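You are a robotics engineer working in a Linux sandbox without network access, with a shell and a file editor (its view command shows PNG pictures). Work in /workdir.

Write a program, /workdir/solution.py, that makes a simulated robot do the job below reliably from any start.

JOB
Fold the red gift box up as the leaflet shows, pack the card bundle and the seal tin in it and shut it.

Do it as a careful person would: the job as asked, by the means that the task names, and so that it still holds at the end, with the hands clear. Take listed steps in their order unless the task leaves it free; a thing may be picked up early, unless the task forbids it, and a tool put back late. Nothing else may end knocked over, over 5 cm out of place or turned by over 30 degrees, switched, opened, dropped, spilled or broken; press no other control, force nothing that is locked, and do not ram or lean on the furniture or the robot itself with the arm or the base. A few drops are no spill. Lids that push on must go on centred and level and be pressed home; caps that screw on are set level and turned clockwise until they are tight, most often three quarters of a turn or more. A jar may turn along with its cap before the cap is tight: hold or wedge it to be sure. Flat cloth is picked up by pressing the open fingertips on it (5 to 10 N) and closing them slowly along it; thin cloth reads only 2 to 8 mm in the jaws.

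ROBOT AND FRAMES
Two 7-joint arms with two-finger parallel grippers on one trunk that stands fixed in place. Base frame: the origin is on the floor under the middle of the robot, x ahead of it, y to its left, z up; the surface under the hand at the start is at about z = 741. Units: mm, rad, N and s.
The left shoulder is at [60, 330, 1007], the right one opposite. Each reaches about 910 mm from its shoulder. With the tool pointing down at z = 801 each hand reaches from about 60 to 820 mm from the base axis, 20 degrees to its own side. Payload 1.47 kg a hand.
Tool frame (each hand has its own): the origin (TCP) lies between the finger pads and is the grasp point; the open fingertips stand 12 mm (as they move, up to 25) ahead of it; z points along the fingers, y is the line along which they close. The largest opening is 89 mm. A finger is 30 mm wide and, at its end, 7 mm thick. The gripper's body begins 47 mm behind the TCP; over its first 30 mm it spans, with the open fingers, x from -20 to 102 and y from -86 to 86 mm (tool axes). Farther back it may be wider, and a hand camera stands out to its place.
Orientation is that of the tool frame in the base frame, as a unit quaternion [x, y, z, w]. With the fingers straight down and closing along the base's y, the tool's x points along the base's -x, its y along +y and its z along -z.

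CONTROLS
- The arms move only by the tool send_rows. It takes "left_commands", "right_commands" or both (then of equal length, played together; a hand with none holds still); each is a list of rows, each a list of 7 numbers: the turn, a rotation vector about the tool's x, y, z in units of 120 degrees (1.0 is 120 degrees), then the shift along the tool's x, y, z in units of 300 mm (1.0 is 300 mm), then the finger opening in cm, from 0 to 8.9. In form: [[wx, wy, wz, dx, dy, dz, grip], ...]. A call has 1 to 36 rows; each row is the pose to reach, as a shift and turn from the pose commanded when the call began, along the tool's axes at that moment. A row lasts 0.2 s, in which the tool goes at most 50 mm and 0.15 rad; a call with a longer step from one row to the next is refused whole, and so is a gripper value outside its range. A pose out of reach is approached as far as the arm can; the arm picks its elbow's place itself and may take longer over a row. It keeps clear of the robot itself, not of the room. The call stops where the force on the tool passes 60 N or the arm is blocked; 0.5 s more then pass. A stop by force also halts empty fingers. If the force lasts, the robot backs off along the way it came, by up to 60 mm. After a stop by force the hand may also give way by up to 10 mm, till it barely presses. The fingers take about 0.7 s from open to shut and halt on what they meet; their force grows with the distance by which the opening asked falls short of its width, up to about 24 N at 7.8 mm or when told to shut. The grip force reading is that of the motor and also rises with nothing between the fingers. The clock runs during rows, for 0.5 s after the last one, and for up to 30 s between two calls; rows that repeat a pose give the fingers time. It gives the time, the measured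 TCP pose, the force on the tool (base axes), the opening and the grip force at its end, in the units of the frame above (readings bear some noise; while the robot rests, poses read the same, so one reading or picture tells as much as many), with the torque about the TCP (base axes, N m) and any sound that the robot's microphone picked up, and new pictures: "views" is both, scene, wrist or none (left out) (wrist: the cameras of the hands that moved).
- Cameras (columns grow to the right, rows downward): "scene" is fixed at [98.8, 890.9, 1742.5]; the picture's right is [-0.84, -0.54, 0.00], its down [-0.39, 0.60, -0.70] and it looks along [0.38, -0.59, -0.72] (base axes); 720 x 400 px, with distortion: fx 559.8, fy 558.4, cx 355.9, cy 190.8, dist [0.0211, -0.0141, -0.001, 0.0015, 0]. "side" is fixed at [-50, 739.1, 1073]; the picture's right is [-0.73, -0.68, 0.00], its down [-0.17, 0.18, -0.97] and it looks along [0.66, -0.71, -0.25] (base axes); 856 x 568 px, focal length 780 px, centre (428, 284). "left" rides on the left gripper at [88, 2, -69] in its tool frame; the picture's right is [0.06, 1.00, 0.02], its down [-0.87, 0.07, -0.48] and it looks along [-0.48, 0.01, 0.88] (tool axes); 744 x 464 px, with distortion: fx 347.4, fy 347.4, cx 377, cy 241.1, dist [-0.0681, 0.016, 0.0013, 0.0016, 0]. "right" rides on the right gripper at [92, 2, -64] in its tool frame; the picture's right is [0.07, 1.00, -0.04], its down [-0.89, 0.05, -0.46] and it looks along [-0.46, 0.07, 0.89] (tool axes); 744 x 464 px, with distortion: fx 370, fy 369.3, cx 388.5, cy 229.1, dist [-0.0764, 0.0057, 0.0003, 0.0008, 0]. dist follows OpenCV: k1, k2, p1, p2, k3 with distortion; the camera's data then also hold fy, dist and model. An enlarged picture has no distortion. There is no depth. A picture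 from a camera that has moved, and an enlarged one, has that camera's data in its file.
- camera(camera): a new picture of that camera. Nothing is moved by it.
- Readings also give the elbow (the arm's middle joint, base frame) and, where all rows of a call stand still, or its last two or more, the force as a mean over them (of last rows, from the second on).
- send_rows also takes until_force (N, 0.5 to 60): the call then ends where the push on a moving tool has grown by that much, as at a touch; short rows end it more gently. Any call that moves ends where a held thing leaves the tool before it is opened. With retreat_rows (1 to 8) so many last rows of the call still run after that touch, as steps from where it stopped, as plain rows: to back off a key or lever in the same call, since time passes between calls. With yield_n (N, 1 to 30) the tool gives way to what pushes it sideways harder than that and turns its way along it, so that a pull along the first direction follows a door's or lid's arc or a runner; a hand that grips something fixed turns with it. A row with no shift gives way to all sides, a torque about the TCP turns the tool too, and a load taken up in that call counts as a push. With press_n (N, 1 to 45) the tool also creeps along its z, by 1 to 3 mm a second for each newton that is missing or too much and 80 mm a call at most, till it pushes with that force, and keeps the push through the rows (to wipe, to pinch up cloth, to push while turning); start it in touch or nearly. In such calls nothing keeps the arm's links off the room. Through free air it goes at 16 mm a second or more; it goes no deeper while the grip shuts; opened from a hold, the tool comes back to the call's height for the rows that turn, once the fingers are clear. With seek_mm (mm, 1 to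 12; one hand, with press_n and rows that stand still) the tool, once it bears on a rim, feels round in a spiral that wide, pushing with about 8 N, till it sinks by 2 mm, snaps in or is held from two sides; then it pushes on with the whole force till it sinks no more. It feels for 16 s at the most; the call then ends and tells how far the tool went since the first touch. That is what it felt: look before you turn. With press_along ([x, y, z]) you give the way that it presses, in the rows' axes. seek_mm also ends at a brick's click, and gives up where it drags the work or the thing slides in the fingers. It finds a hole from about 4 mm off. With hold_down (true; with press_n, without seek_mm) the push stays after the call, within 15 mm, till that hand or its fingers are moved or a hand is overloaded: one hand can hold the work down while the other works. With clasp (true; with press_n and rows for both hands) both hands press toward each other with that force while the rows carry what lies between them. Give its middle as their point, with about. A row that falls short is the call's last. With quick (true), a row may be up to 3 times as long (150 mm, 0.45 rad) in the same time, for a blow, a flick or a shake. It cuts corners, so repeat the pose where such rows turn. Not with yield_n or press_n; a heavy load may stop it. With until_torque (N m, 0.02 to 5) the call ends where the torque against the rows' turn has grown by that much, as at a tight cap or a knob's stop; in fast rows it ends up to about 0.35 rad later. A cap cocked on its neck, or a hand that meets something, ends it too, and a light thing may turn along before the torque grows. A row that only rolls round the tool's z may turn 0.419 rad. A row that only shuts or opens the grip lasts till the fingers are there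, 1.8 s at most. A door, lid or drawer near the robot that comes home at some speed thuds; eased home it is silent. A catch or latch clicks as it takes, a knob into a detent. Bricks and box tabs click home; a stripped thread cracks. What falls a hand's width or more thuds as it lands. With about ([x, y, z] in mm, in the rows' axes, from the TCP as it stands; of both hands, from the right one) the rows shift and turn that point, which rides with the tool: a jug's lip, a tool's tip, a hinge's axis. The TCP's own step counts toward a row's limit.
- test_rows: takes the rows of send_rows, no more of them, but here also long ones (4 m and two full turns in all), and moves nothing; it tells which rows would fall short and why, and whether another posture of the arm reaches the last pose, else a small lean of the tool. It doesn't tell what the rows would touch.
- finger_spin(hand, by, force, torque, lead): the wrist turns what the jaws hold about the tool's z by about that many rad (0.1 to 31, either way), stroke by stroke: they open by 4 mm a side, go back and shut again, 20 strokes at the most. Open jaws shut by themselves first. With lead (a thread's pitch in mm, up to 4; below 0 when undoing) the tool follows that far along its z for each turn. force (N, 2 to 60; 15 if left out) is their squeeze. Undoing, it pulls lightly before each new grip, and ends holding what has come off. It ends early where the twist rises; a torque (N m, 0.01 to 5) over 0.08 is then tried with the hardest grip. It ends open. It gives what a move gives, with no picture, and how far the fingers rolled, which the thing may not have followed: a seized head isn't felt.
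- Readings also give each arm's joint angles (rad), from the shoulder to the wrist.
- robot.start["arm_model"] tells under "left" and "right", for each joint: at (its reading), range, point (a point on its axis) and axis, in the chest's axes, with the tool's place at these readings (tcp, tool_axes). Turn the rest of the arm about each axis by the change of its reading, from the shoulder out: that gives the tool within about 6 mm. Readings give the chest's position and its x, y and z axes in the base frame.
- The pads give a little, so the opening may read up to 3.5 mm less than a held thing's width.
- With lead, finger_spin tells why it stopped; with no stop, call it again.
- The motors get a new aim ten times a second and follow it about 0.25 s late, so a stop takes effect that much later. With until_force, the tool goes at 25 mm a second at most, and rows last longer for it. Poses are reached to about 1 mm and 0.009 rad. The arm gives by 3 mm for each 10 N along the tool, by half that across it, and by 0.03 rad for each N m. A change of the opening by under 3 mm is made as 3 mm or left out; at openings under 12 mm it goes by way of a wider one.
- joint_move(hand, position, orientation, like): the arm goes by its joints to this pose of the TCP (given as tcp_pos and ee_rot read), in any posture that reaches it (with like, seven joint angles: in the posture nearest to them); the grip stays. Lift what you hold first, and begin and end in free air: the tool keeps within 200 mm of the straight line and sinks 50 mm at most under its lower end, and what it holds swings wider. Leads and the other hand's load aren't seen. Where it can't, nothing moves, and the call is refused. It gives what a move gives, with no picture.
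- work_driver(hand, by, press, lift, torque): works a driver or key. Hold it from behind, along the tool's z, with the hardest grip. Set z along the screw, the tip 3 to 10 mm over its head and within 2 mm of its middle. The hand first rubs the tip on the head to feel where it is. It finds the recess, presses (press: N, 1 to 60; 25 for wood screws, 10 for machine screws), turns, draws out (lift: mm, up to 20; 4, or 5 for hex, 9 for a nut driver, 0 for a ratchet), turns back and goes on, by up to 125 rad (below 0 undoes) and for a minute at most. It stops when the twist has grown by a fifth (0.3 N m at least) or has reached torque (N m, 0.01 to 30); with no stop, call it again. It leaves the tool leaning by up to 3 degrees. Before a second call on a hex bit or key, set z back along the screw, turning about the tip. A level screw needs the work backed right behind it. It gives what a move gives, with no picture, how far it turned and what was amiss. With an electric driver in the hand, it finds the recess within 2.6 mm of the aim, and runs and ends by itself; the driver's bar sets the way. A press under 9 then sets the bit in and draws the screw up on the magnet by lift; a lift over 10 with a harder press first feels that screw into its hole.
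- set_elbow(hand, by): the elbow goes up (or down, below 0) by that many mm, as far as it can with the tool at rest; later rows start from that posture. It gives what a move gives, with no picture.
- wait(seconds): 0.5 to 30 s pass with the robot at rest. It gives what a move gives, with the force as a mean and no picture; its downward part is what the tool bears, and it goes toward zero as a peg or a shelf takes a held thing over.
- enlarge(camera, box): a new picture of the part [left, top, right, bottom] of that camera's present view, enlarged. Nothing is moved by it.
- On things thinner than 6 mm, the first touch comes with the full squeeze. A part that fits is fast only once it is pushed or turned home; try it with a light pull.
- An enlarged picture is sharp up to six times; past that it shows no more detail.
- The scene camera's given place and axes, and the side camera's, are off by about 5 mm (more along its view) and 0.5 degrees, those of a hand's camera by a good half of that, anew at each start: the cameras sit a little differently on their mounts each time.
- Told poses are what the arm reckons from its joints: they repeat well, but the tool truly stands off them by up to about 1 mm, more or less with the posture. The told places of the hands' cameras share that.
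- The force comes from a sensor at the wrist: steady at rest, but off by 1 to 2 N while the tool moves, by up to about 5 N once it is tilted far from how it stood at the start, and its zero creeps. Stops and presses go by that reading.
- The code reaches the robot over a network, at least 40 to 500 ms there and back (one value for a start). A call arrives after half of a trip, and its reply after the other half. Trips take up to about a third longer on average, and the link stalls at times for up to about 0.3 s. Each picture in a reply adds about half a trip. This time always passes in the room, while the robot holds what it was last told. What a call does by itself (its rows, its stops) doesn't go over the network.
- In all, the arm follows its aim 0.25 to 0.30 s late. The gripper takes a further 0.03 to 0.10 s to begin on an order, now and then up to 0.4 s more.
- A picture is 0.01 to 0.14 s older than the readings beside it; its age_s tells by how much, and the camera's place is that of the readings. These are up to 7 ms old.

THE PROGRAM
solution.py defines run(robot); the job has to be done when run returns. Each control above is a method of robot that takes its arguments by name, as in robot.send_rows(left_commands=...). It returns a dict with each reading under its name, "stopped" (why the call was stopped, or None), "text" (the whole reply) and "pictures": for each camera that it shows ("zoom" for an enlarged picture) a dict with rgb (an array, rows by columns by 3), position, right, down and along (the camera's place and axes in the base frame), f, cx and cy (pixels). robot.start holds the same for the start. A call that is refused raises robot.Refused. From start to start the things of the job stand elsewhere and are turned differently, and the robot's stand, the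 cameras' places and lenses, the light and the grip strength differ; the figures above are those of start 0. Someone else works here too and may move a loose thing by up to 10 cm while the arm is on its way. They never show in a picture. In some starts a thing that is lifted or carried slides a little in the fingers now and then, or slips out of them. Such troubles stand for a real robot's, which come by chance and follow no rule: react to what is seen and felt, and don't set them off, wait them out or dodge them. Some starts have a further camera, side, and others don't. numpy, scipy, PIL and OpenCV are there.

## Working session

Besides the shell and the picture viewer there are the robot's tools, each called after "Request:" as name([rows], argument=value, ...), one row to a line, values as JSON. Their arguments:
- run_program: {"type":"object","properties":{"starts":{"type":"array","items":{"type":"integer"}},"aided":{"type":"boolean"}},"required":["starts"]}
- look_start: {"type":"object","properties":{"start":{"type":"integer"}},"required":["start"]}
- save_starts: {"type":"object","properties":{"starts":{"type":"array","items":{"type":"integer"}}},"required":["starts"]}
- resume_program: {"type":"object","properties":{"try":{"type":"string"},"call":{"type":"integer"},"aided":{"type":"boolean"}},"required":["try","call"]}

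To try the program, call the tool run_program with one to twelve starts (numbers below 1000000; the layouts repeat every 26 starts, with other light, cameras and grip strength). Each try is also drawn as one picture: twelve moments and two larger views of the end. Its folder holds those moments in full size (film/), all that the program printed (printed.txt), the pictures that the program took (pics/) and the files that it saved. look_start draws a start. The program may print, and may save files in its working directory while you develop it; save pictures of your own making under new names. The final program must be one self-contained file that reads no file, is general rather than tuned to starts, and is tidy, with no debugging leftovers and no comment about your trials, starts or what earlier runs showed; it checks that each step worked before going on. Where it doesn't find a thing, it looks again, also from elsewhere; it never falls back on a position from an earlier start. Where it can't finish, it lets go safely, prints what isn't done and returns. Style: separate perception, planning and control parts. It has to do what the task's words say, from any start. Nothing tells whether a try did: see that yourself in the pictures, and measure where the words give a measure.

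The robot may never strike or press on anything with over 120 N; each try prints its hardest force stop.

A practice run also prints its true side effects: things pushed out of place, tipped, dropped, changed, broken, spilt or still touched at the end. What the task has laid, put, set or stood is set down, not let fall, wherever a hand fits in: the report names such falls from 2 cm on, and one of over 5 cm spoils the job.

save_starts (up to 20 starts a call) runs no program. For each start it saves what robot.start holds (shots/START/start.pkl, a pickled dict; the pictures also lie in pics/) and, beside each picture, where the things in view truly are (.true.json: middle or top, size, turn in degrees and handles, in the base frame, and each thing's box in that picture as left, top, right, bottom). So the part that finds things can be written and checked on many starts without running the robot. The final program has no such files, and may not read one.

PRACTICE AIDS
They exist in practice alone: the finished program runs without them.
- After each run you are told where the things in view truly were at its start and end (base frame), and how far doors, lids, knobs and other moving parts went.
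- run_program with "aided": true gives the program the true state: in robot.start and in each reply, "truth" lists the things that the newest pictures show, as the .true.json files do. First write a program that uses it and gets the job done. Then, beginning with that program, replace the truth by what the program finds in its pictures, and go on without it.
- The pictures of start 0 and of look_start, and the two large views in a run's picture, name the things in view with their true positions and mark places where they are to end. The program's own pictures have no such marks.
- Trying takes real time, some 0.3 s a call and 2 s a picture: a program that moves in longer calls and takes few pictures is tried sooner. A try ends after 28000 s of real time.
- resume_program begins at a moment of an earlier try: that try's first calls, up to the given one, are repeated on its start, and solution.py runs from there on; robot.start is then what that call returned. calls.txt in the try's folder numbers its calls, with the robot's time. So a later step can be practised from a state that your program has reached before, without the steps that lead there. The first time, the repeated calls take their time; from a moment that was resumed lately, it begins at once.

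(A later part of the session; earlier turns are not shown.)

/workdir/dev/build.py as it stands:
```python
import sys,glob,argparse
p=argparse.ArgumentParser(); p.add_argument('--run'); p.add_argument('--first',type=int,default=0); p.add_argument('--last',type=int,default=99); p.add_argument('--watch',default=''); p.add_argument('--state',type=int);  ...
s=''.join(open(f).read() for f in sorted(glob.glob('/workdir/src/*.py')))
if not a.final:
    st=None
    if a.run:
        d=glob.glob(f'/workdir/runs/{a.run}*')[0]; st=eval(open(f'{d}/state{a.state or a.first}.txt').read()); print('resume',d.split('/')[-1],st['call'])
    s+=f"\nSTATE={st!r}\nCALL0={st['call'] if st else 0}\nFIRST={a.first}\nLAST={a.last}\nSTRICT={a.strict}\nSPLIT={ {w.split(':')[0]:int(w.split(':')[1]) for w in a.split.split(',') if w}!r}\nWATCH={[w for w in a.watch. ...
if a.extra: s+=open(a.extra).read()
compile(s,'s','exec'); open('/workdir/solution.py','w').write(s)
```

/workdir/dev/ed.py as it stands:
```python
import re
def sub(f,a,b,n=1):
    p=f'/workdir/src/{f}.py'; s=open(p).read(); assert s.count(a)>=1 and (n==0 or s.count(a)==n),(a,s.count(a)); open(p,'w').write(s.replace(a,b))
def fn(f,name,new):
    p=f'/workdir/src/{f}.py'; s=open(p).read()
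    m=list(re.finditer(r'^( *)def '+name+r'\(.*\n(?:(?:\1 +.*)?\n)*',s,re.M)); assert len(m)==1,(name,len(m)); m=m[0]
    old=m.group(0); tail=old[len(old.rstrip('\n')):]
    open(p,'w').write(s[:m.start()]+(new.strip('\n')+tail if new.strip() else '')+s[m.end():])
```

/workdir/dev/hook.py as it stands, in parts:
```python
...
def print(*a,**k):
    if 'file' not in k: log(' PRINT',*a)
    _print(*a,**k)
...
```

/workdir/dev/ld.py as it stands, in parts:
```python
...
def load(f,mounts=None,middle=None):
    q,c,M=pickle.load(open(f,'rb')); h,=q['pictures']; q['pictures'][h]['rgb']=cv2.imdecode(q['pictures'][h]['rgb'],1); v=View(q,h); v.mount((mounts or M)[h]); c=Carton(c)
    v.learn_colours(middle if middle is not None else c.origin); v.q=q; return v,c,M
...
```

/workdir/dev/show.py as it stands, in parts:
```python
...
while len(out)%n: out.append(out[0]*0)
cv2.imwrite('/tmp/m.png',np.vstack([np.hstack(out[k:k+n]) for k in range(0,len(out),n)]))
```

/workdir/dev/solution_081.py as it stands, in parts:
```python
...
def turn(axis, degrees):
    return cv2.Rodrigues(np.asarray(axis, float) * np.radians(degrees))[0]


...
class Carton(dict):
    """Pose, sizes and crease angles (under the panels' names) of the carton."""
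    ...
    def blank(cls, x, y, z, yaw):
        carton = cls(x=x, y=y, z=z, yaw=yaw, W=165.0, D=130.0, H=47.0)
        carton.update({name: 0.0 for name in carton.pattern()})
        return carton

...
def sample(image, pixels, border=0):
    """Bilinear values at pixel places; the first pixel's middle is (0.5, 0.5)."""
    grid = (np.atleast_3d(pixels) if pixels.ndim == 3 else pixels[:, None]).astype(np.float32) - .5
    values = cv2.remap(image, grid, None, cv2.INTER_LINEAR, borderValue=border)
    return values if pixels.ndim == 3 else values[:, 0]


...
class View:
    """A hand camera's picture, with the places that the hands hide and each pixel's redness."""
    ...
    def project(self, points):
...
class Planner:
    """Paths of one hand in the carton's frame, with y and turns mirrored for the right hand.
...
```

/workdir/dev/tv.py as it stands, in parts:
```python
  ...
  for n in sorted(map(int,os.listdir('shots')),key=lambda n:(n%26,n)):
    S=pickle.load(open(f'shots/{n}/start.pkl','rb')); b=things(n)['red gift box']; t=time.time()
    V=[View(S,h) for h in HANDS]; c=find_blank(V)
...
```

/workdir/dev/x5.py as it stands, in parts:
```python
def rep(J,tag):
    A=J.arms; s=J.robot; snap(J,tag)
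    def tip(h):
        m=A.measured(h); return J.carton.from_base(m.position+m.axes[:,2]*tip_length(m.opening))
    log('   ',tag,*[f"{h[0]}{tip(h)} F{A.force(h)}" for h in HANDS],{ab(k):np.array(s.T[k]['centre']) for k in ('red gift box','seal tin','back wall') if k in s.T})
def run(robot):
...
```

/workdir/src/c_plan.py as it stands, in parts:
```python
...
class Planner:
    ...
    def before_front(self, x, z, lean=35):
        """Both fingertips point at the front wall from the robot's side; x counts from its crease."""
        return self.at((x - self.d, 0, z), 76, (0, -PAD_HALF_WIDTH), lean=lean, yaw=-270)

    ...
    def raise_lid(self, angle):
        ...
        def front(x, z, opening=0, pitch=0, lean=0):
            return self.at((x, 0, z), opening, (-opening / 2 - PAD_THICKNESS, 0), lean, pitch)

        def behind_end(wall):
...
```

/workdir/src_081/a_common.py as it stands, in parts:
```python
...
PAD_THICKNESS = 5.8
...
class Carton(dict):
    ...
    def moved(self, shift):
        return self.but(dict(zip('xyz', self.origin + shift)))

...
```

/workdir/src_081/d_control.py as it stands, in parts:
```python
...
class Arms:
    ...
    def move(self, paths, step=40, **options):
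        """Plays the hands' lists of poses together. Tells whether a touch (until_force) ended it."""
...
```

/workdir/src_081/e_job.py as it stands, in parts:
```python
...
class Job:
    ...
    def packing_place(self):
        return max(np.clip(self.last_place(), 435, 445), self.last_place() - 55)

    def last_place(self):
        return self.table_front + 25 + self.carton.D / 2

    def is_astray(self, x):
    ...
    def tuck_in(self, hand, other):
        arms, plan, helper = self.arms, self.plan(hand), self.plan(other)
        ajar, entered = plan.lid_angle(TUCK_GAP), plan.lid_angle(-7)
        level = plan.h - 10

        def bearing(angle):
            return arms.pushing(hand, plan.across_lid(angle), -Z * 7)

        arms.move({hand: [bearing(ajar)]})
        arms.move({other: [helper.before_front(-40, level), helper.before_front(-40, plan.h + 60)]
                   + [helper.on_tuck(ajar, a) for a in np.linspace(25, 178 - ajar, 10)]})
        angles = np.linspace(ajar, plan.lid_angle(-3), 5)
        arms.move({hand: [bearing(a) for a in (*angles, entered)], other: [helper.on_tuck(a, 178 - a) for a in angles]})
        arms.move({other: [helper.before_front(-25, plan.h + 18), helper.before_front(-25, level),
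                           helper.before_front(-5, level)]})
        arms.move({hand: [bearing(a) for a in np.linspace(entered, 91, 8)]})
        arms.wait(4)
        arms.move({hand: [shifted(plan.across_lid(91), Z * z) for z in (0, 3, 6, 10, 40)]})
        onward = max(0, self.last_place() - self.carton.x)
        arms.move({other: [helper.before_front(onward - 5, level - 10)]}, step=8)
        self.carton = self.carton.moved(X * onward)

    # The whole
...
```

```bash
cd /workdir && ls dev && for r in 054_start15 050_start3 073_start145; do echo "## $r"; sed -n '/shutting the lid call/,$p' runs/$r/log.txt | cut -c1-200 | head -16; done; ls -d runs/*start22 runs/*start14 runs/*start16
```

```text
build.py
comp.py
dims.py
e1.py
e2.py
e3.py
e4.py
e5.py
e6.py
e7.py
e8.py
ed.py
hook.py
j.py
k.sh
l.sh
ld.py
lib0.py
lib1.py
show.py
solution_074.py
solution_081.py
tg.py
ti.py
tv.py
vis.py
x1.py
x2.py
x3.py
x4.py
x5.py
x6.py
x7.py
x8.py
## 054_start15
== 17 shutting the lid call 273 t 585.0 real 716
  . 275 shut+12 r[-115.5   -0.2   26.1] F[-0.5 -0.4  0.1] w76 l[119.8 120.2 224.9] F[-0.1  0.2  0.4] w0
  ! 277 left hand out of reach, approached as far as the arm can: row 6 (row 6: the arm is stretched; short by 4.0 mm and 0.0 rad)
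  ! 278 left hand out of reach, approached as far as the arm can: row 1 (row 1: the arm is stretched; short by 15.0 mm and 0.0 rad)
  ! 279 left hand out of reach, approached as far as the arm can: row 1 (row 1: the arm is stretched; short by 15.0 mm and 0.0 rad)
  ! 280 left hand out of reach, approached as far as the arm can: row 1 (row 1: the arm is stretched; short by 15.0 mm and 0.0 rad)
  ! 281 left hand out of reach, approached as far as the arm can: row 1 (row 1: the arm is stretched; short by 15.0 mm and 0.0 rad)
  ! 282 left hand out of reach, approached as far as the arm can: row 1 (row 1: the arm is stretched; short by 29.0 mm and 0.0 rad)
  ! 283 left hand out of reach, approached as far as the arm can: row 1 (row 1: the arm is stretched; short by 19.0 mm and 0.0 rad)
  ! 284 left hand out of reach, approached as far as the arm can: row 1 (row 1: the arm is stretched; short by 19.0 mm and 0.0 rad)
  ! 285 left hand out of reach, approached as far as the arm can: row 1 (row 1: the arm is stretched; short by 17.0 mm and 0.0 rad)
  ! 286 left hand out of reach, approached as far as the arm can: row 1 (row 1: the arm is stretched; short by 17.0 mm and 0.0 rad)
  ! 287 left hand out of reach, approached as far as the arm can: row 1 (row 1: the arm is stretched; short by 16.0 mm and 0.0 rad)
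  ! 288 left hand out of reach, approached as far as the arm can: row 1 (row 1: the arm is stretched; short by 15.0 mm and 0.0 rad)
  ! 289 left hand out of reach, approached as far as the arm can: row 1 (row 1: the arm is stretched; short by 15.0 mm and 0.0 rad)
  ! 290 left hand out of reach, approached as far as the arm can: row 1 (row 1: the arm is stretched; short by 13.0 mm and 0.0 rad)
## 050_start3
== 17 shutting the lid call 260 t 559.0 real 749
  . 262 shut+12 r[-112.6    0.4   31.4] F[-0.1  0.3  0.2] w76 l[120.1 120.2 225.2] F[ 0.   0.2 -0.1] w0
  ! 264 left hand out of reach, approached as far as the arm can: row 6 (row 6: the arm is stretched; short by 3.0 mm and 0.0 rad)
  . 265 shut+14 r[-81.7   0.6  31.3] F[-0.2  0.  -0.1] w76 l[224.1   1.2 111.5] F[-0.2 -0.2 -0.2] w0
  > 266 shut+15 l[20.3 -0.8 76.3] F[0.5 0.1 1.5] w76
  > 267 shut+16 l[21.1 -0.6 75.1] F[ 1.8 -0.1  4.5] w77
  > 268 shut+17 r[-59.5  -0.1  74.6] F[-3.8  0.1  1.6] w76
  > 269 shut+20 l[18.8 -0.2 67.2] F[ 2.7 -0.3  5.4] w77 r[-66.5  -0.2  57.3] F[-2.3  0.  -0.2] w76
  > 270 shut+21 r[-83.5  -0.3  31.4] F[-2.4  0.5  0. ] w76
  > 271 shut+23 l[14.9  0.1 52. ] F[0.7 1.2 5.5] w77
  > 273 shut+25 l[14.5 -0.7 93.4] F[0.1 0.4 0.3] w76
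  > 274 shut+27 r[-58.1  -0.6  21.4] F[-0.2 -0.2  0.2] w76
  . 276 shut+29 r[  20.7 -190.2  234.7] F[ 0.  -0.4  0.2] w0 l[ 95.5 118.9 225.3] F[0.3 0.5 0.5] w0
  . 277 survey+4 l[150.1  74.4 225. ] F[-0.2 -0.6  0. ] w0 r[150. -73. 226.] F[0.2 0.  0. ] w0
 S 279 share 0.91 box[479.4  -0.2  -1. ] err[-1.6  0.8 -0. ] bw=88(88) l=93(90) lf=87(90) lbe=90(95)
  # 281 box[479.4  -0.2  -1. ] err[-1.6  0.8 -0. ]
## 073_start145
== 17 shutting the lid call 298 t 624.4 real 879
  . 300 shut+8 r[-115.3    0.3   26.8] F[-0.4 -1.3 -0.5] w76 l[120.1 120.2 224.6] F[-0.2  0.3 -0.2] w0
  . 302 bring_lid_over+10 r[-71.3  -0.   57.8] F[ 0.1  0.1 -0.2] w76 l[250.9   0.   80.7] F[-0.2  0.   0.2] w0
  > 303 bring_lid_over+11 r[-73.   -0.3  43.8] F[-1.4  0.   8.5] w77
  > 304 push+1 l[  2.9   0.1 115.8] F[ 1.6 -0.2  0.2] w0
  ~ 305 stopped in row 4 (right hand): the held thing left the tool
  > 306 bring_lid_over+13 r[-83.7   0.   26.9] F[-1.2  0.3 -0.8] w76
  > 307 push+1 l[20.3 -0.2 69.6] F[0.3 0.5 1. ] w80
  > 308 tuck_in+8 l[21.  -0.2 69. ] F[ 3.7 -1.   4.9] w78
  > 309 tuck_in+9 r[-63.9   0.2  69.6] F[-3.8  0.1  1.6] w76
  > 310 tuck_in+12 l[18.5 -0.  61. ] F[2.2 0.3 5.6] w80 r[-70.8   0.2  52.6] F[-2.9  0.   0.3] w76
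  > 311 tuck_in+13 r[-85.7  -0.2  27.3] F[-2.2  0.   0.7] w76
  > 312 tuck_in+15 l[15.6 -0.1 48. ] F[1.  0.3 5.3] w80
  > 314 tuck_in+17 l[15.5 -0.3 88.3] F[ 0.3  0.  -0.4] w79
  > 315 tuck_in+19 r[-44.   -0.3  16.6] F[ 0.  -0.1 -0.1] w76
  . 317 shut+15 r[  14.3 -190.3  235.2] F[0.2 1.4 0.2] w0 l[ 79.5 120.2 225.1] F[ 0.1 -0.2  0.1] w0
runs/054_start14
runs/074_start16
runs/074_start22
runs/075_start16
runs/076_start16
runs/077_start16
runs/078_start16
runs/079_start16
```

```bash
cd /workdir && sed -n 1,110p src/b_vision.py
```

```text
# ---------------------------------------------------------------------------- perception

def sample(image, pixels, border=0):
    """Bilinear values at pixel places; the first pixel's middle is (0.5, 0.5)."""
    grid = (np.atleast_3d(pixels) if pixels.ndim == 3 else pixels[:, None]).astype(np.float32) - .5
    values = cv2.remap(image, grid, None, cv2.INTER_LINEAR, borderValue=border)
    return values if pixels.ndim == 3 else values[:, 0]


def fill(image, pixels, value):
    cv2.fillPoly(image, [np.int32(np.clip(pixels - .5, -4000, 4000) * 16)], value, shift=4)


class View:
    """A hand camera's picture, with the places that the hands hide and each pixel's redness."""

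    def __init__(self, reply, hand):
        self.hand, self.data = hand, reply['pictures'][hand]
        self.told_axes = np.array([self.data[k] for k in ('right', 'down', 'along')], float).T
        self.mount(np.zeros(6))
        self.rgb = cv2.GaussianBlur(np.asarray(self.data['rgb'], np.float32), (0, 0), .7)
        self.redness = np.log((self.rgb[..., 0] + 6) / (self.rgb[..., 1] + 6))
        self.clear = np.ones(self.redness.shape, np.float32)
        for owner in HANDS:
            self._hide_hand(reply, owner)
        self.table = self.contrast = self.red = None

    def mount(self, error):
        """Corrects the told place by a shift and a turn, both in the camera's axes."""
        self.position = np.asarray(self.data['position'], float) + self.told_axes @ error[:3]
        self.axes = self.told_axes @ turn(error[3:], 1)

    def project(self, points):
        local = (points - self.position) @ self.axes
        depth = np.maximum(local[..., 2], 1)
        x, y = local[..., 0] / depth, local[..., 1] / depth
        k1, k2, p1, p2, k3 = self.data.get('dist', np.zeros(5))
        r = np.minimum(x * x + y * y, 3)
        gain = 1 + r * (k1 + r * (k2 + r * k3)) + np.clip(2 * (p1 * y + p2 * x), -.1, .1)
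        return np.stack([self.data['cx'] + self.data['f'] * (x * gain + p2 * r),
                         self.data['cy'] + self.data.get('fy', self.data['f']) * (y * gain + p1 * r)], -1)

    def _hide_hand(self, reply, hand):
        blocks = hand_blocks(reply[f'{hand}_width'])
        axes = Rotation.from_quat(reply[f'{hand}_ee_rot']).as_matrix()
        for block in blocks[:-1] if hand == self.hand else blocks:
            points = np.array(list(product(*np.linspace(*block, 5).T))) @ axes.T + reply[f'{hand}_tcp_pos']
            points = points[(points - self.position) @ self.axes[:, 2] > 10]
            if len(points) > 2:
                fill(self.clear, cv2.convexHull(np.float32(self.project(points)))[:, 0], 0)

    def from_above(self, middle, reach, pitch):
        """The points of a level square grid, their pixel places, and which of them show."""
        steps = np.arange(-reach, reach + .1, pitch)
        points = middle + steps[None, :, None] * X + steps[:, None, None] * Y
        pixels = self.project(points)
        return points, pixels, sample(self.clear, pixels) > .99

    def learn_colours(self, middle):
        """Splits the pixels into card (+1) and table (-1) by the redness near a point."""
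        _, pixels, shown = self.from_above(middle, 260, 4)
        values = sample(self.redness, pixels)[shown] if shown.sum() > 500 else self.redness.ravel()
        table = np.percentile(values, 35)
        limit = table + .2
        for _ in range(5):
            card = np.median(np.append(values[values > limit], limit))
            limit = table + np.clip(.45 * (card - table), .14, .4)
        self.table, self.contrast = table, limit - table
        self.red = np.clip((self.redness - limit) / (.5 * self.contrast), -1, 1) * self.clear

    def faces(self, carton):
        """For each panel, the corners of the face that is turned to the camera."""
        return [corners + normal * np.sign((self.position - corners[0]) @ normal) * CARD / 2
                for corners, normal in carton.panels().values()]

    def outlines(self, carton):
        faces = self.faces(carton)
        return np.split(self.project(np.vstack(faces)), np.cumsum([len(f) for f in faces])[:-1])

    def silhouette(self, carton):
        mask = np.zeros(self.red.shape, np.uint8)
        for outline in self.outlines(carton):
            fill(mask, outline, 1)
        return mask

    def match_edges(self, carton, reach):
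        """Pairs points of the model's silhouette with the picture's nearest edges of red."""
        ends, shares, normals, first = [], [], [], 0
        outlines = self.outlines(carton)
        for outline in outlines:
            sense = np.sign(cv2.contourArea(np.float32(outline), True))
            for i, edge in enumerate(np.roll(outline, -1, 0) - outline):
                length = np.hypot(*edge)
                for along in np.arange(4, min(length, 900) - 3, 5):
                    ends.append((first + i, first + (i + 1) % len(outline)))
                    shares.append((1 - along / length, along / length))
                    normals.append(sense * np.array([edge[1], -edge[0]]) / length)
            first += len(outline)
        ends, shares, normals = np.array(ends), np.array(shares), np.array(normals)
        places = (np.vstack(outlines)[ends] * shares[..., None]).sum(1)

        def across(image, offsets):
            return sample(image, places[:, None] + normals[:, None] * np.asarray(offsets)[..., None])

        drawn = across(self.silhouette(carton), [-3, 3, 6, 8])
        usable = (drawn[:, 0] > 0) & (drawn[:, 1:].max(1) == 0)
        usable &= across(self.clear, [-reach - 3, 0, reach + 3]).min(1) > .99
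        offsets = np.arange(-reach, reach + .1, .5)
        step = across(self.red, offsets - 2.5) - across(self.red, offsets + 2.5)
        slope = across(self.redness, offsets - 1) - across(self.redness, offsets + 1)
```

```bash
cd /workdir && ls runs/074_start22 runs/074_start22/film runs/074_start22/pics | head -40; cat runs/074_start22/pics/$(ls runs/074_start22/pics | grep json | head -1); cat shots/3/pics/000_scene.json; cat dev/x8.py
```

```text
runs/074_start22:
calls.txt
film
film.png
pics
printed.txt
solution.py

runs/074_start22/film:
00_0s.png
01_25s.png
02_62s.png
03_94s.png
04_123s.png
05_177s.png
06_221s.png
07_313s.png
08_388s.png
09_487s.png
10_681s.png
11_728s.png

runs/074_start22/pics:
000_left.json
000_left.png
000_right.json
000_right.png
000_scene.json
000_scene.png
000_side.json
000_side.png
003_left.json
003_left.png
004_right.json
004_right.png
007_left.json
007_left.png
008_right.json
008_right.png
010_left.json
{"position": [333.1, 193.7, 1091.8], "right": [-0.1037, 0.9946, 0.0011], "down": [0.849, 0.0879, 0.521], "along": [0.5181, 0.055, -0.8535], "f": 285.6, "cx": 370.8, "cy": 236.1, "fy": 285.2, "dist": [-0.0699, 0.0225, 0.0008, 0.0002, 0], "model": "radial", "age_s": 0.02}{"position": [331.3, 649.6, 1433.5], "right": [-0.8768, -0.4809, 0.0], "down": [-0.3176, 0.579, -0.7509], "along": [0.3611, -0.6584, -0.6604], "f": 476.7, "cx": 364.5, "cy": 199.0, "fy": 477.0, "dist": [0.0059, -0.0066, -0.0001, 0.0001, 0], "model": "radial", "age_s": 0.024}
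_fw=Job.find_work
def find_work(self):
    _fw(self); self.items={}
Job.find_work=find_work
```

Request:
save_starts(starts=[263,145,22,16,14])

```text
shots/263: start.pkl, pics/000_scene.true.json, pics/000_right.true.json, pics/000_left.true.json, pics/000_side.true.json
shots/145: start.pkl, pics/000_scene.true.json, pics/000_right.true.json, pics/000_left.true.json, pics/000_side.true.json
shots/22: start.pkl, pics/000_scene.true.json, pics/000_right.true.json, pics/000_left.true.json, pics/000_side.true.json
shots/16: start.pkl, pics/000_scene.true.json, pics/000_right.true.json, pics/000_left.true.json, pics/000_side.true.json
shots/14: start.pkl, pics/000_scene.true.json, pics/000_right.true.json, pics/000_left.true.json, pics/000_side.true.json
```

```bash
cd /workdir && cat > /tmp/e.py <<'E'
import sys,json,pickle,numpy as np,cv2
exec(open('/workdir/dev/solution_081.py').read())
out=[]
for n in (263,145,22,16,14,7):
    s=pickle.load(open(f'shots/{n}/start.pkl','rb'))
    t=json.load(open(f'shots/{n}/pics/000_scene.true.json')); t=t if isinstance(t,list) else t.get('things',t)
    z=[x for x in t if x['name']=='red gift box'][0]['centre'][2]-1.5
    v=View(s,'left')
    xs=np.arange(800,280,-1.2); ys=np.arange(300,-300,-1.2)
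    P=np.stack(np.broadcast_arrays(xs[:,None],ys[None],z),-1)
    im=sample(np.asarray(s['pictures']['left']['rgb']),v.project(P))[...,::-1].copy()
    for x in (300,350,400,450):
        r=int((800-x)/1.2); cv2.line(im,(0,r),(500,r),(0,255,0),1); cv2.putText(im,str(x),(2,r-2),0,.4,(0,255,0))
    cv2.putText(im,str(n),(5,20),0,.7,(255,0,0),2); out.append(im)
cv2.imwrite('/tmp/m.png',np.vstack([np.hstack(out[:3]),np.hstack(out[3:])]))
E
python /tmp/e.py
```

```text
(no output)
```

View /tmp/m.png

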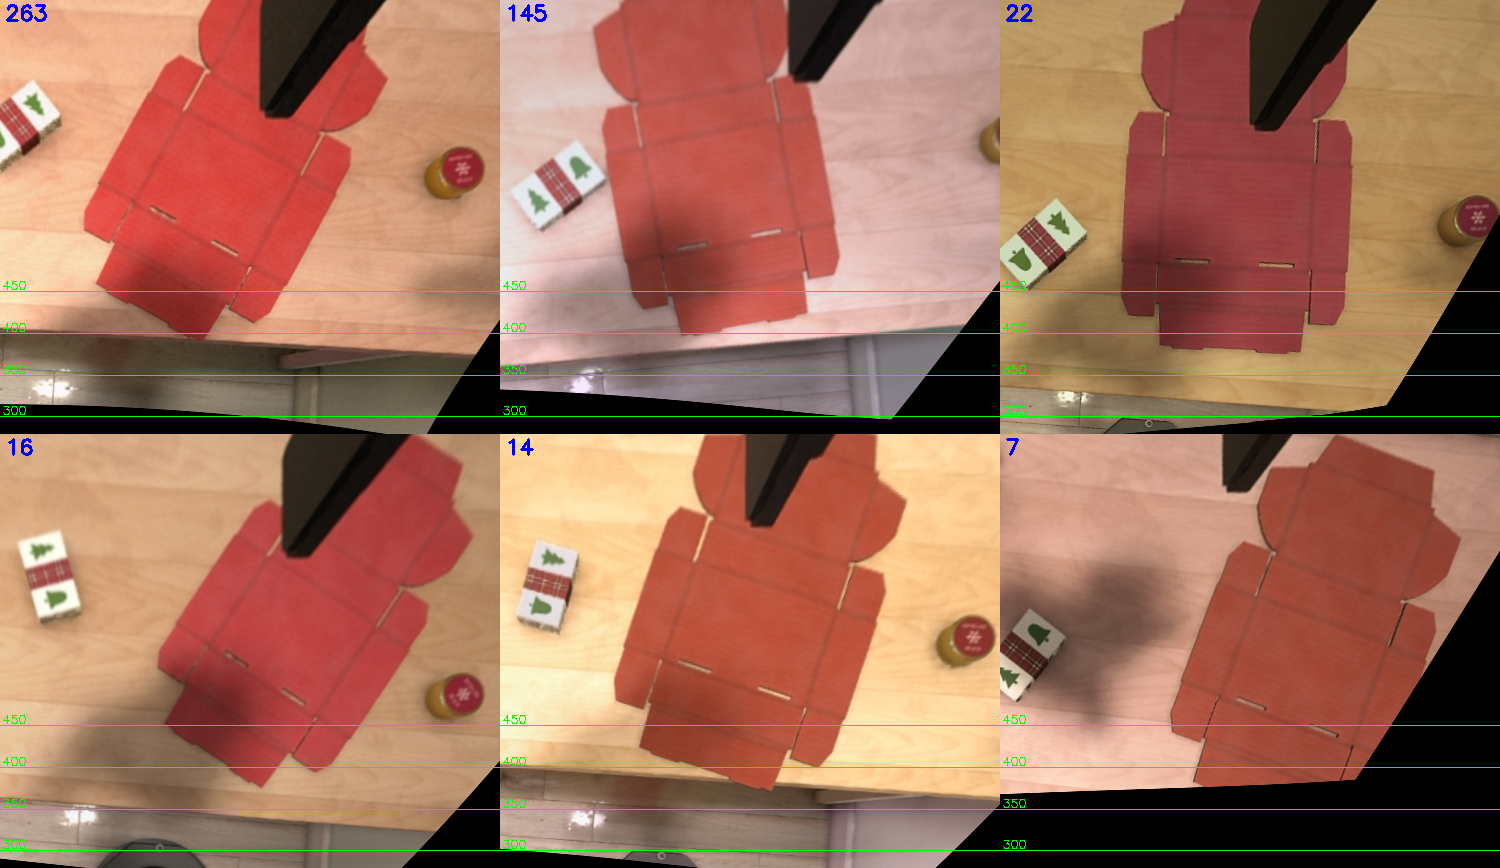

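```bash
cd /workdir && cat > /tmp/r.py <<'E'
import pickle,numpy as np
exec(open('/workdir/dev/solution_081.py').read())
s=pickle.load(open('shots/263/start.pkl','rb')); m=s['arm_model']['left']
P=np.array(m['point']); print(P,m['tcp'],m['range'],s['chest position'])
def fk(q):
    axes,shift=np.eye(3),np.zeros(3)
    for axis,point,at,now in zip(m['axis'],m['point'],m['at'],q):
        t=axes@turn(axis,np.degrees(now-at)); axes,shift=t,shift+(axes-t)@point
    return axes@m['tcp']+shift+s['chest position'],axes
R0=Rotation.from_quat(s['left_ee_rot']).as_matrix()
lo,hi=np.array(m['range']).T
c=Carton.blank(0,0,730,0); pl=Planner(c,'left')
for y in (0,-45):
  for z in (80,135,170):
    row=[]
    for lean in (0,10,15,20,25,30):
        pose=pl.at((800,y,z),0,(-5.8,0),lean)
        def res(q):
            p,a=fk(q); d=p-pose.position
            return [*(d*[.02,1,1]),*(300*Rotation.from_matrix(a@R0@pose.axes.T).as_rotvec())]
        r=least_squares(res,np.clip([.9,0,-.4,1.5,0,1.2,2.1],lo+.01,hi-.01),bounds=(lo,hi))
        row.append(round(fk(r.x)[0][0]))
    print(y,z,row)
E
python /tmp/r.py
```

```text
[[ 60.  330.    0. ]
 [ 60.  330.    0. ]
 [ 13.9 464.8 256. ]
 [ 58.  443.6 275.1]
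 [352.8 253.  281.2]
 [352.8 253.  281.2]
 [413.4 207.3 184.1]] [413.1, 207.4, 34.3] [[-3.05433, 3.05433], [-2.02458, 2.05949], [-3.05433, 3.05433], [-0.05236, 3.15905], [-3.05433, 3.05433], [-1.65806, 3.10669], [-3.05433, 3.05433]] [0.0, 0.1, 1006.9]
0 80 [701, 724, 734, 743, 750, 757]
0 135 [691, 715, 726, 736, 744, 752]
0 170 [682, 707, 718, 729, 738, 747]
-45 80 [675, 703, 715, 725, 734, 743]
-45 135 [665, 694, 707, 718, 729, 738]
-45 170 [656, 685, 699, 711, 722, 732]
```

```bash
cd /workdir && python - <<'E'
import sys; sys.path.insert(0,'dev')
from ed import *
sub('e_job','''        return max(np.clip(self.last_place(), 435, 445), self.last_place() - 55)

    def last_place(self):
        return self.table_front + 25 + self.carton.D / 2
''','''        """The x at which the table bears the front wall, even if the blank overhung it a little."""
        return max(435, self.table_front + 17 + self.carton.D / 2)
''')
sub('e_job','''        onward = max(0, self.last_place() - self.carton.x)
        arms.move({other: [helper.before_front(onward - 5, level - 10)]}, step=8)
        self.carton = self.carton.moved(X * onward)
''','')
sub('c_plan','''            return self.at((x, 0, z), opening, (-opening / 2 - PAD_THICKNESS, 0), lean, pitch)
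''','''            for_reach = np.interp(self.carton.x + x, (670, 730), (0, 28))
            return self.at((x, 0, z), opening, (-opening / 2 - PAD_THICKNESS, 0), max(lean, for_reach), pitch)
''')
E
grep -n "last_place" src/*.py; cat runs/081_start266/printed.txt; python dev/build.py --strict 0 --watch bring_lid_over,push
```

```text
The lid flap: the edge is not where it is seen
The lid flap: the edge is not where it is seen
The lid flap: the edge is not where it is seen
The box is folded, packed and shut.
```

Request:
run_program(starts=[263,266,145,14], aided=true)

```text
start 263: the program ran to its end; ended at 680 s after 298 calls; force stops 0; side effects: none; picture: runs/084_start263/film.png
truly, at the start (base frame, mm): red gift box middle [579.0, 40.0, 735.0], turned -118.0 degrees; card bundle middle [646.0, 281.0, 741.0], turned 129.0 degrees; red gift box inside top [581.0, 40.0, 736.0], turned -118.0 degrees; seal tin middle [593.0, -235.0, 742.0], turned -80.0 degrees; red gift box inner wall middle [450.0, 110.0, 735.0], turned to -0.0 degrees (shut 90.0, open 0.0); red gift box right side middle [530.0, -51.0, 735.0], turned to -0.0 degrees (shut 90.0, open 0.0); red gift box wall top middle [474.0, 97.0, 735.0], turned to -0.0 degrees (shut 90.0, open 0.0); red gift box right front ear middle [450.0, -8.0, 735.0], turned to -0.0 degrees (shut 90.0, open 0.0); red gift box left front ear middle [549.0, 175.0, 735.0], turned to -0.0 degrees (shut 90.0, open 0.0); red gift box front wall middle [499.0, 84.0, 735.0], turned to -0.0 degrees (shut 90.0, open 0.0); red gift box right back ear middle [609.0, -94.0, 735.0], turned to 0.0 degrees (shut 90.0, open 0.0); red gift box left side middle [628.0, 132.0, 735.0], turned to -0.0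 degrees (shut 90.0, open 0.0); red gift box right lid wing middle [692.0, -126.0, 735.0], turned to 0.0 degrees (shut 90.0, open 0.0); red gift box back wall middle [659.0, -3.0, 735.0], turned to -0.0 degrees (shut 90.0, open 0.0); red gift box lid middle [734.0, -43.0, 735.0], turned to -0.0 degrees (shut 90.0, open 0.0); red gift box left back ear middle [708.0, 89.0, 735.0], turned to 0.0 degrees (shut 90.0, open 0.0)
truly, at the end (base frame, mm): red gift box middle [475.0, 1.0, 735.0], turned -90.0 degrees; card bundle middle [478.0, 32.0, 744.0], turned 180.0 degrees; seal tin middle [478.0, -33.0, 745.0], turned -155.0 degrees; red gift box right back ear middle [537.0, -49.0, 759.0], turned to 89.5 degrees (shut 90.0, open 0.0); red gift box left back ear middle [537.0, 52.0, 760.0], turned to 89.4 degrees (shut 90.0, open 0.0); red gift box back wall middle [541.0, 1.0, 760.0], turned to 87.5 degrees (shut 90.0, open 0.0); red gift box lid middle [482.0, 1.0, 784.0], turned to 93.2 degrees (shut 90.0, open 0.0); red gift box right lid wing middle [479.0, -73.0, 765.0], turned to 91.3 degrees (shut 90.0, open 0.0); red gift box left lid wing middle [479.0, 75.0, 765.0], turned to 90.3 degrees (shut 90.0, open 0.0); red gift box right side middle [475.0, -77.0, 760.0], turned to 91.1 degrees (shut 90.0, open 0.0); red gift box left side middle [475.0, 80.0, 760.0], turned to 89.4 degrees (shut 90.0, open 0.0); red gift box wall top middle [412.0, 1.0, 785.0], turned to 89.1 degrees (shut 90.0, open 0.0); red gift box lid flap middle [421.0, 1.0, 763.0], turned to 86.5 degrees (shut 90.0, open 0.0); red gift box left front ear middle [412.0, 51.0, 760.0], turned to 89.6 degrees (shut 90.0, open 0.0); red gift box inner wall middle [416.0, 1.0, 760.0], turned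 to 90.1 degrees (shut 90.0, open 0.0); red gift box front wall middle [409.0, 1.0, 760.0], turned to 89.4 degrees (shut 90.0, open 0.0)
truly, parts that move: red gift box inner wall turns from 90 (shut) to 0 (open) degrees: -0 at the start, -0.1 to 108.3 on the way, 90.1 at the end; red gift box right side turns from 90 (shut) to 0 (open) degrees: -0 at the start, -0 to 144.8 on the way, 91.1 at the end; red gift box wall top turns from 90 (shut) to 0 (open) degrees: -0 at the start, -0 to 98.4 on the way, 89.1 at the end; red gift box right front ear turns from 90 (shut) to 0 (open) degrees: -0 at the start, -24.4 to 159.4 on the way, 89.6 at the end; red gift box left front ear turns from 90 (shut) to 0 (open) degrees: -0 at the start, -25 to 154.1 on the way, 89.6 at the end; red gift box front wall turns from 90 (shut) to 0 (open) degrees: -0 at the start, -0 to 90.7 on the way, 89.4 at the end; red gift box right back ear turns from 90 (shut) to 0 (open) degrees: 0 at the start, -24.3 to 161.2 on the way, 89.5 at the end; red gift box left side turns from 90 (shut) to 0 (open) degrees: -0 at the start, -0 to 145 on the way, 89.4 at the end
END True shutting the lid

start 266: the program ran to its end; ended at 677 s after 302 calls; force stops 0; side effects: none; picture: runs/084_start266/film.png
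truly, at the start (base frame, mm): red gift box middle [453.0, 1.0, 749.0], turned -100.0 degrees; card bundle middle [483.0, 199.0, 756.0], turned -112.0 degrees; red gift box inside top [455.0, 1.0, 750.0], turned -100.0 degrees; seal tin middle [469.0, -218.0, 755.0], turned -97.0 degrees; red gift box left back ear middle [558.0, 91.0, 749.0], turned to 0.0 degrees (shut 90.0, open 0.0); red gift box left side middle [472.0, 107.0, 749.0], turned to 0.0 degrees (shut 90.0, open 0.0); red gift box left lid wing middle [641.0, 65.0, 749.0], turned to 0.0 degrees (shut 90.0, open 0.0); red gift box right side middle [434.0, -104.0, 749.0], turned to 0.0 degrees (shut 90.0, open 0.0); red gift box right back ear middle [520.0, -120.0, 749.0], turned to 0.0 degrees (shut 90.0, open 0.0); red gift box left front ear middle [381.0, 123.0, 749.0], turned to -0.0 degrees (shut 90.0, open 0.0); red gift box right front ear middle [342.0, -88.0, 749.0], turned to -0.0 degrees (shut 90.0, open 0.0); red gift box back wall middle [540.0, -14.0, 749.0], turned to -0.0 degrees (shut 90.0, open 0.0); stamp cleaner bottle middle [862.0, 338.0, 860.0], turned 37.0 degrees; red gift box lid middle [622.0, -29.0, 749.0], turned to -0.0 degrees (shut 90.0, open 0.0); red gift box right lid wing middle [607.0, -125.0, 749.0], turned to 0.0 degrees (shut 90.0, open 0.0); red gift box front wall middle [366.0, 17.0, 749.0], turned to -0.0 degrees (shut 90.0, open 0.0)
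truly, at the end (base frame, mm): red gift box middle [437.0, -21.0, 749.0], turned -89.0 degrees; card bundle middle [442.0, 18.0, 759.0], turned -179.0 degrees; red gift box inside top [439.0, -21.0, 750.0], turned -89.0 degrees; seal tin middle [445.0, -56.0, 758.0], turned -171.0 degrees; red gift box right back ear middle [501.0, -81.0, 771.0], turned to 89.3 degrees (shut 90.0, open 0.0); red gift box left back ear middle [500.0, 40.0, 771.0], turned to 89.3 degrees (shut 90.0, open 0.0); red gift box back wall middle [504.0, -21.0, 771.0], turned to 87.2 degrees (shut 90.0, open 0.0); red gift box lid middle [444.0, -21.0, 791.0], turned to 94.5 degrees (shut 90.0, open 0.0); red gift box right lid wing middle [443.0, -102.0, 775.0], turned to 91.1 degrees (shut 90.0, open 0.0); red gift box left lid wing middle [441.0, 60.0, 775.0], turned to 88.9 degrees (shut 90.0, open 0.0); red gift box right side middle [438.0, -107.0, 771.0], turned to 89.6 degrees (shut 90.0, open 0.0); red gift box left side middle [436.0, 64.0, 771.0], turned to 89.6 degrees (shut 90.0, open 0.0); red gift box wall top middle [374.0, -22.0, 793.0], turned to 88.8 degrees (shut 90.0, open 0.0); red gift box left front ear middle [374.0, 33.0, 771.0], turned to 89.6 degrees (shut 90.0, open 0.0); red gift box lid flap middle [383.0, -22.0, 772.0], turned to 85.0 degrees (shut 90.0, open 0.0); red gift box inner wall middle [378.0, -22.0, 771.0], turned to 90.3 degrees (shut 90.0, open 0.0)
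truly, parts that move: red gift box left back ear turns from 90 (shut) to 0 (open) degrees: 0 at the start, -23 to 158.7 on the way, 89.3 at the end; red gift box left side turns from 90 (shut) to 0 (open) degrees: 0 at the start, 0 to 144.2 on the way, 89.6 at the end; red gift box left lid wing turns from 90 (shut) to 0 (open) degrees: 0 at the start, 0 to 153.8 on the way, 88.9 at the end; red gift box right side turns from 90 (shut) to 0 (open) degrees: 0 at the start, 0 to 145.1 on the way, 89.6 at the end; red gift box right back ear turns from 90 (shut) to 0 (open) degrees: 0 at the start, -25.5 to 156.2 on the way, 89.3 at the end; red gift box left front ear turns from 90 (shut) to 0 (open) degrees: -0 at the start, -23.1 to 154 on the way, 89.6 at the end; red gift box right front ear turns from 90 (shut) to 0 (open) degrees: -0 at the start, -25.5 to 157.2 on the way, 89.6 at the end; red gift box back wall turns from 90 (shut) to 0 (open) degrees: -0 at the start, -0.5 to 90.6 on the way, 87.2 at the end
END True shutting the lid

start 145: the program ran to its end; ended at 669 s after 304 calls; force stops 0; side effects: none; picture: runs/084_start145/film.png
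truly, at the start (base frame, mm): red gift box middle [570.0, 34.0, 751.0], turned -80.0 degrees; card bundle middle [569.0, 225.0, 757.0], turned -53.0 degrees; red gift box inside top [572.0, 34.0, 752.0], turned -80.0 degrees; seal tin middle [624.0, -302.0, 757.0], turned -64.0 degrees; red gift box right front ear middle [496.0, -86.0, 751.0], turned to -0.0 degrees (shut 90.0, open 0.0); red gift box left front ear middle [459.0, 120.0, 751.0], turned to -0.0 degrees (shut 90.0, open 0.0); red gift box right side middle [588.0, -69.0, 751.0], turned to 0.0 degrees (shut 90.0, open 0.0); stamp cleaner bottle middle [686.0, -504.0, 862.0], turned -158.0 degrees; red gift box left side middle [552.0, 137.0, 751.0], turned to 0.0 degrees (shut 90.0, open 0.0); red gift box wall top middle [455.0, 13.0, 751.0], turned to -0.0 degrees (shut 90.0, open 0.0); red gift box front wall middle [480.0, 18.0, 751.0], turned to -0.0 degrees (shut 90.0, open 0.0); red gift box inner wall middle [429.0, 9.0, 751.0], turned to 0.0 degrees (shut 90.0, open 0.0); red gift box right back ear middle [677.0, -53.0, 751.0], turned to 0.0 degrees (shut 90.0, open 0.0); red gift box left back ear middle [641.0, 152.0, 751.0], turned to 0.0 degrees (shut 90.0, open 0.0); red gift box back wall middle [659.0, 50.0, 751.0], turned to -0.0 degrees (shut 90.0, open 0.0); red gift box right lid wing middle [763.0, -28.0, 751.0], turned to 0.0 degrees (shut 90.0, open 0.0)
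truly, at the end (base frame, mm): red gift box middle [476.0, 1.0, 751.0], turned -90.0 degrees; card bundle middle [480.0, 37.0, 760.0], turned 0.0 degrees; red gift box inside top [478.0, 1.0, 752.0], turned -90.0 degrees; seal tin middle [481.0, -34.0, 760.0], turned -139.0 degrees; red gift box left back ear middle [541.0, 57.0, 774.0], turned to 89.3 degrees (shut 90.0, open 0.0); red gift box right back ear middle [541.0, -55.0, 774.0], turned to 89.3 degrees (shut 90.0, open 0.0); red gift box back wall middle [545.0, 1.0, 774.0], turned to 87.2 degrees (shut 90.0, open 0.0); red gift box lid middle [484.0, 1.0, 796.0], turned to 93.0 degrees (shut 90.0, open 0.0); red gift box left lid wing middle [481.0, 79.0, 779.0], turned to 88.5 degrees (shut 90.0, open 0.0); red gift box right lid wing middle [481.0, -77.0, 779.0], turned to 87.9 degrees (shut 90.0, open 0.0); red gift box left side middle [476.0, 83.0, 774.0], turned to 89.2 degrees (shut 90.0, open 0.0); red gift box right side middle [477.0, -81.0, 774.0], turned to 89.2 degrees (shut 90.0, open 0.0); red gift box wall top middle [412.0, 1.0, 797.0], turned to 84.8 degrees (shut 90.0, open 0.0); red gift box left front ear middle [412.0, 54.0, 774.0], turned to 89.6 degrees (shut 90.0, open 0.0); red gift box lid flap middle [420.0, 1.0, 778.0], turned to 86.6 degrees (shut 90.0, open 0.0); red gift box inner wall middle [415.0, 1.0, 775.0], turned to 94.3 degrees (shut 90.0, open 0.0)
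truly, parts that move: red gift box right front ear turns from 90 (shut) to 0 (open) degrees: -0 at the start, -19.3 to 153.8 on the way, 89.6 at the end; red gift box left front ear turns from 90 (shut) to 0 (open) degrees: -0 at the start, -19.5 to 155.5 on the way, 89.6 at the end; red gift box right side turns from 90 (shut) to 0 (open) degrees: 0 at the start, 0 to 142.9 on the way, 89.2 at the end; red gift box left side turns from 90 (shut) to 0 (open) degrees: 0 at the start, 0 to 143 on the way, 89.2 at the end; red gift box wall top turns from 90 (shut) to 0 (open) degrees: -0 at the start, -0 to 90.5 on the way, 84.8 at the end; red gift box front wall turns from 90 (shut) to 0 (open) degrees: -0 at the start, -0 to 92.8 on the way, 89.4 at the end; red gift box inner wall turns from 90 (shut) to 0 (open) degrees: 0 at the start, -0.1 to 114.7 on the way, 94.3 at the end; red gift box right back ear turns from 90 (shut) to 0 (open) degrees: 0 at the start, -19.3 to 157.7 on the way, 89.3 at the end
END True shutting the lid

start 14: the program ran to its end; ended at 693 s after 298 calls; force stops 0; side effects: none; picture: runs/084_start14/film.png
truly, at the start (base frame, mm): red gift box middle [560.0, -3.0, 747.0], turned -108.0 degrees; card bundle middle [610.0, 241.0, 754.0], turned 165.0 degrees; red gift box inside top [561.0, -3.0, 748.0], turned -108.0 degrees; seal tin middle [547.0, -254.0, 754.0], turned -93.0 degrees; red gift box left front ear middle [508.0, 136.0, 747.0], turned to -0.0 degrees (shut 90.0, open 0.0); red gift box inner wall middle [419.0, 44.0, 747.0], turned to -0.0 degrees (shut 90.0, open 0.0); red gift box wall top middle [446.0, 35.0, 747.0], turned to -0.0 degrees (shut 90.0, open 0.0); red gift box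 front wall middle [474.0, 26.0, 747.0], turned to -0.0 degrees (shut 90.0, open 0.0); red gift box left side middle [596.0, 107.0, 747.0], turned to -0.0 degrees (shut 90.0, open 0.0); red gift box right front ear middle [435.0, -83.0, 747.0], turned to -0.0 degrees (shut 90.0, open 0.0); red gift box right side middle [523.0, -112.0, 747.0], turned to -0.0 degrees (shut 90.0, open 0.0); stamp cleaner bottle middle [538.0, 480.0, 858.0], turned -6.0 degrees; red gift box right back ear middle [608.0, -140.0, 747.0], turned to 0.0 degrees (shut 90.0, open 0.0); red gift box left back ear middle [681.0, 79.0, 747.0], turned to 0.0 degrees (shut 90.0, open 0.0); red gift box back wall middle [645.0, -31.0, 747.0], turned to -0.0 degrees (shut 90.0, open 0.0); red gift box right lid wing middle [696.0, -158.0, 747.0], turned to 0.0 degrees (shut 90.0, open 0.0)
truly, at the end (base frame, mm): red gift box middle [451.0, 1.0, 747.0], turned -90.0 degrees; card bundle middle [455.0, 44.0, 757.0], turned 180.0 degrees; seal tin middle [456.0, -33.0, 757.0], turned -169.0 degrees; red gift box left back ear middle [513.0, 62.0, 772.0], turned to 89.8 degrees (shut 90.0, open 0.0); red gift box right back ear middle [512.0, -60.0, 772.0], turned to 89.5 degrees (shut 90.0, open 0.0); red gift box back wall middle [517.0, 1.0, 773.0], turned to 87.6 degrees (shut 90.0, open 0.0); red gift box lid middle [458.0, 1.0, 798.0], turned to 92.8 degrees (shut 90.0, open 0.0); red gift box left lid wing middle [456.0, 86.0, 779.0], turned to 91.0 degrees (shut 90.0, open 0.0); red gift box right lid wing middle [455.0, -84.0, 779.0], turned to 91.4 degrees (shut 90.0, open 0.0); red gift box left side middle [452.0, 91.0, 773.0], turned to 90.3 degrees (shut 90.0, open 0.0); red gift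 box right side middle [451.0, -89.0, 773.0], turned to 90.8 degrees (shut 90.0, open 0.0); red gift box wall top middle [390.0, 1.0, 798.0], turned to 89.9 degrees (shut 90.0, open 0.0); red gift box left front ear middle [391.0, 59.0, 772.0], turned to 89.6 degrees (shut 90.0, open 0.0); red gift box lid flap middle [398.0, 1.0, 776.0], turned to 86.9 degrees (shut 90.0, open 0.0); red gift box inner wall middle [394.0, 1.0, 773.0], turned to 89.3 degrees (shut 90.0, open 0.0); red gift box front wall middle [387.0, 1.0, 773.0], turned to 89.4 degrees (shut 90.0, open 0.0)
truly, parts that move: red gift box left front ear turns from 90 (shut) to 0 (open) degrees: -0 at the start, -26.5 to 161.4 on the way, 89.6 at the end; red gift box inner wall turns from 90 (shut) to 0 (open) degrees: -0 at the start, -0.2 to 109 on the way, 89.3 at the end; red gift box wall top turns from 90 (shut) to 0 (open) degrees: -0 at the start, -0.1 to 97.1 on the way, 89.9 at the end; red gift box front wall turns from 90 (shut) to 0 (open) degrees: -0 at the start, -0 to 90.6 on the way, 89.4 at the end; red gift box left side turns from 90 (shut) to 0 (open) degrees: -0 at the start, -0 to 145.6 on the way, 90.3 at the end; red gift box right front ear turns from 90 (shut) to 0 (open) degrees: -0 at the start, -25 to 158 on the way, 89.6 at the end; red gift box right side turns from 90 (shut) to 0 (open) degrees: -0 at the start, -0 to 145.1 on the way, 90.8 at the end; red gift box right back ear turns from 90 (shut) to 0 (open) degrees: 0 at the start, -25.1 to 157.7 on the way, 89.5 at the end
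END True shutting the lid
```

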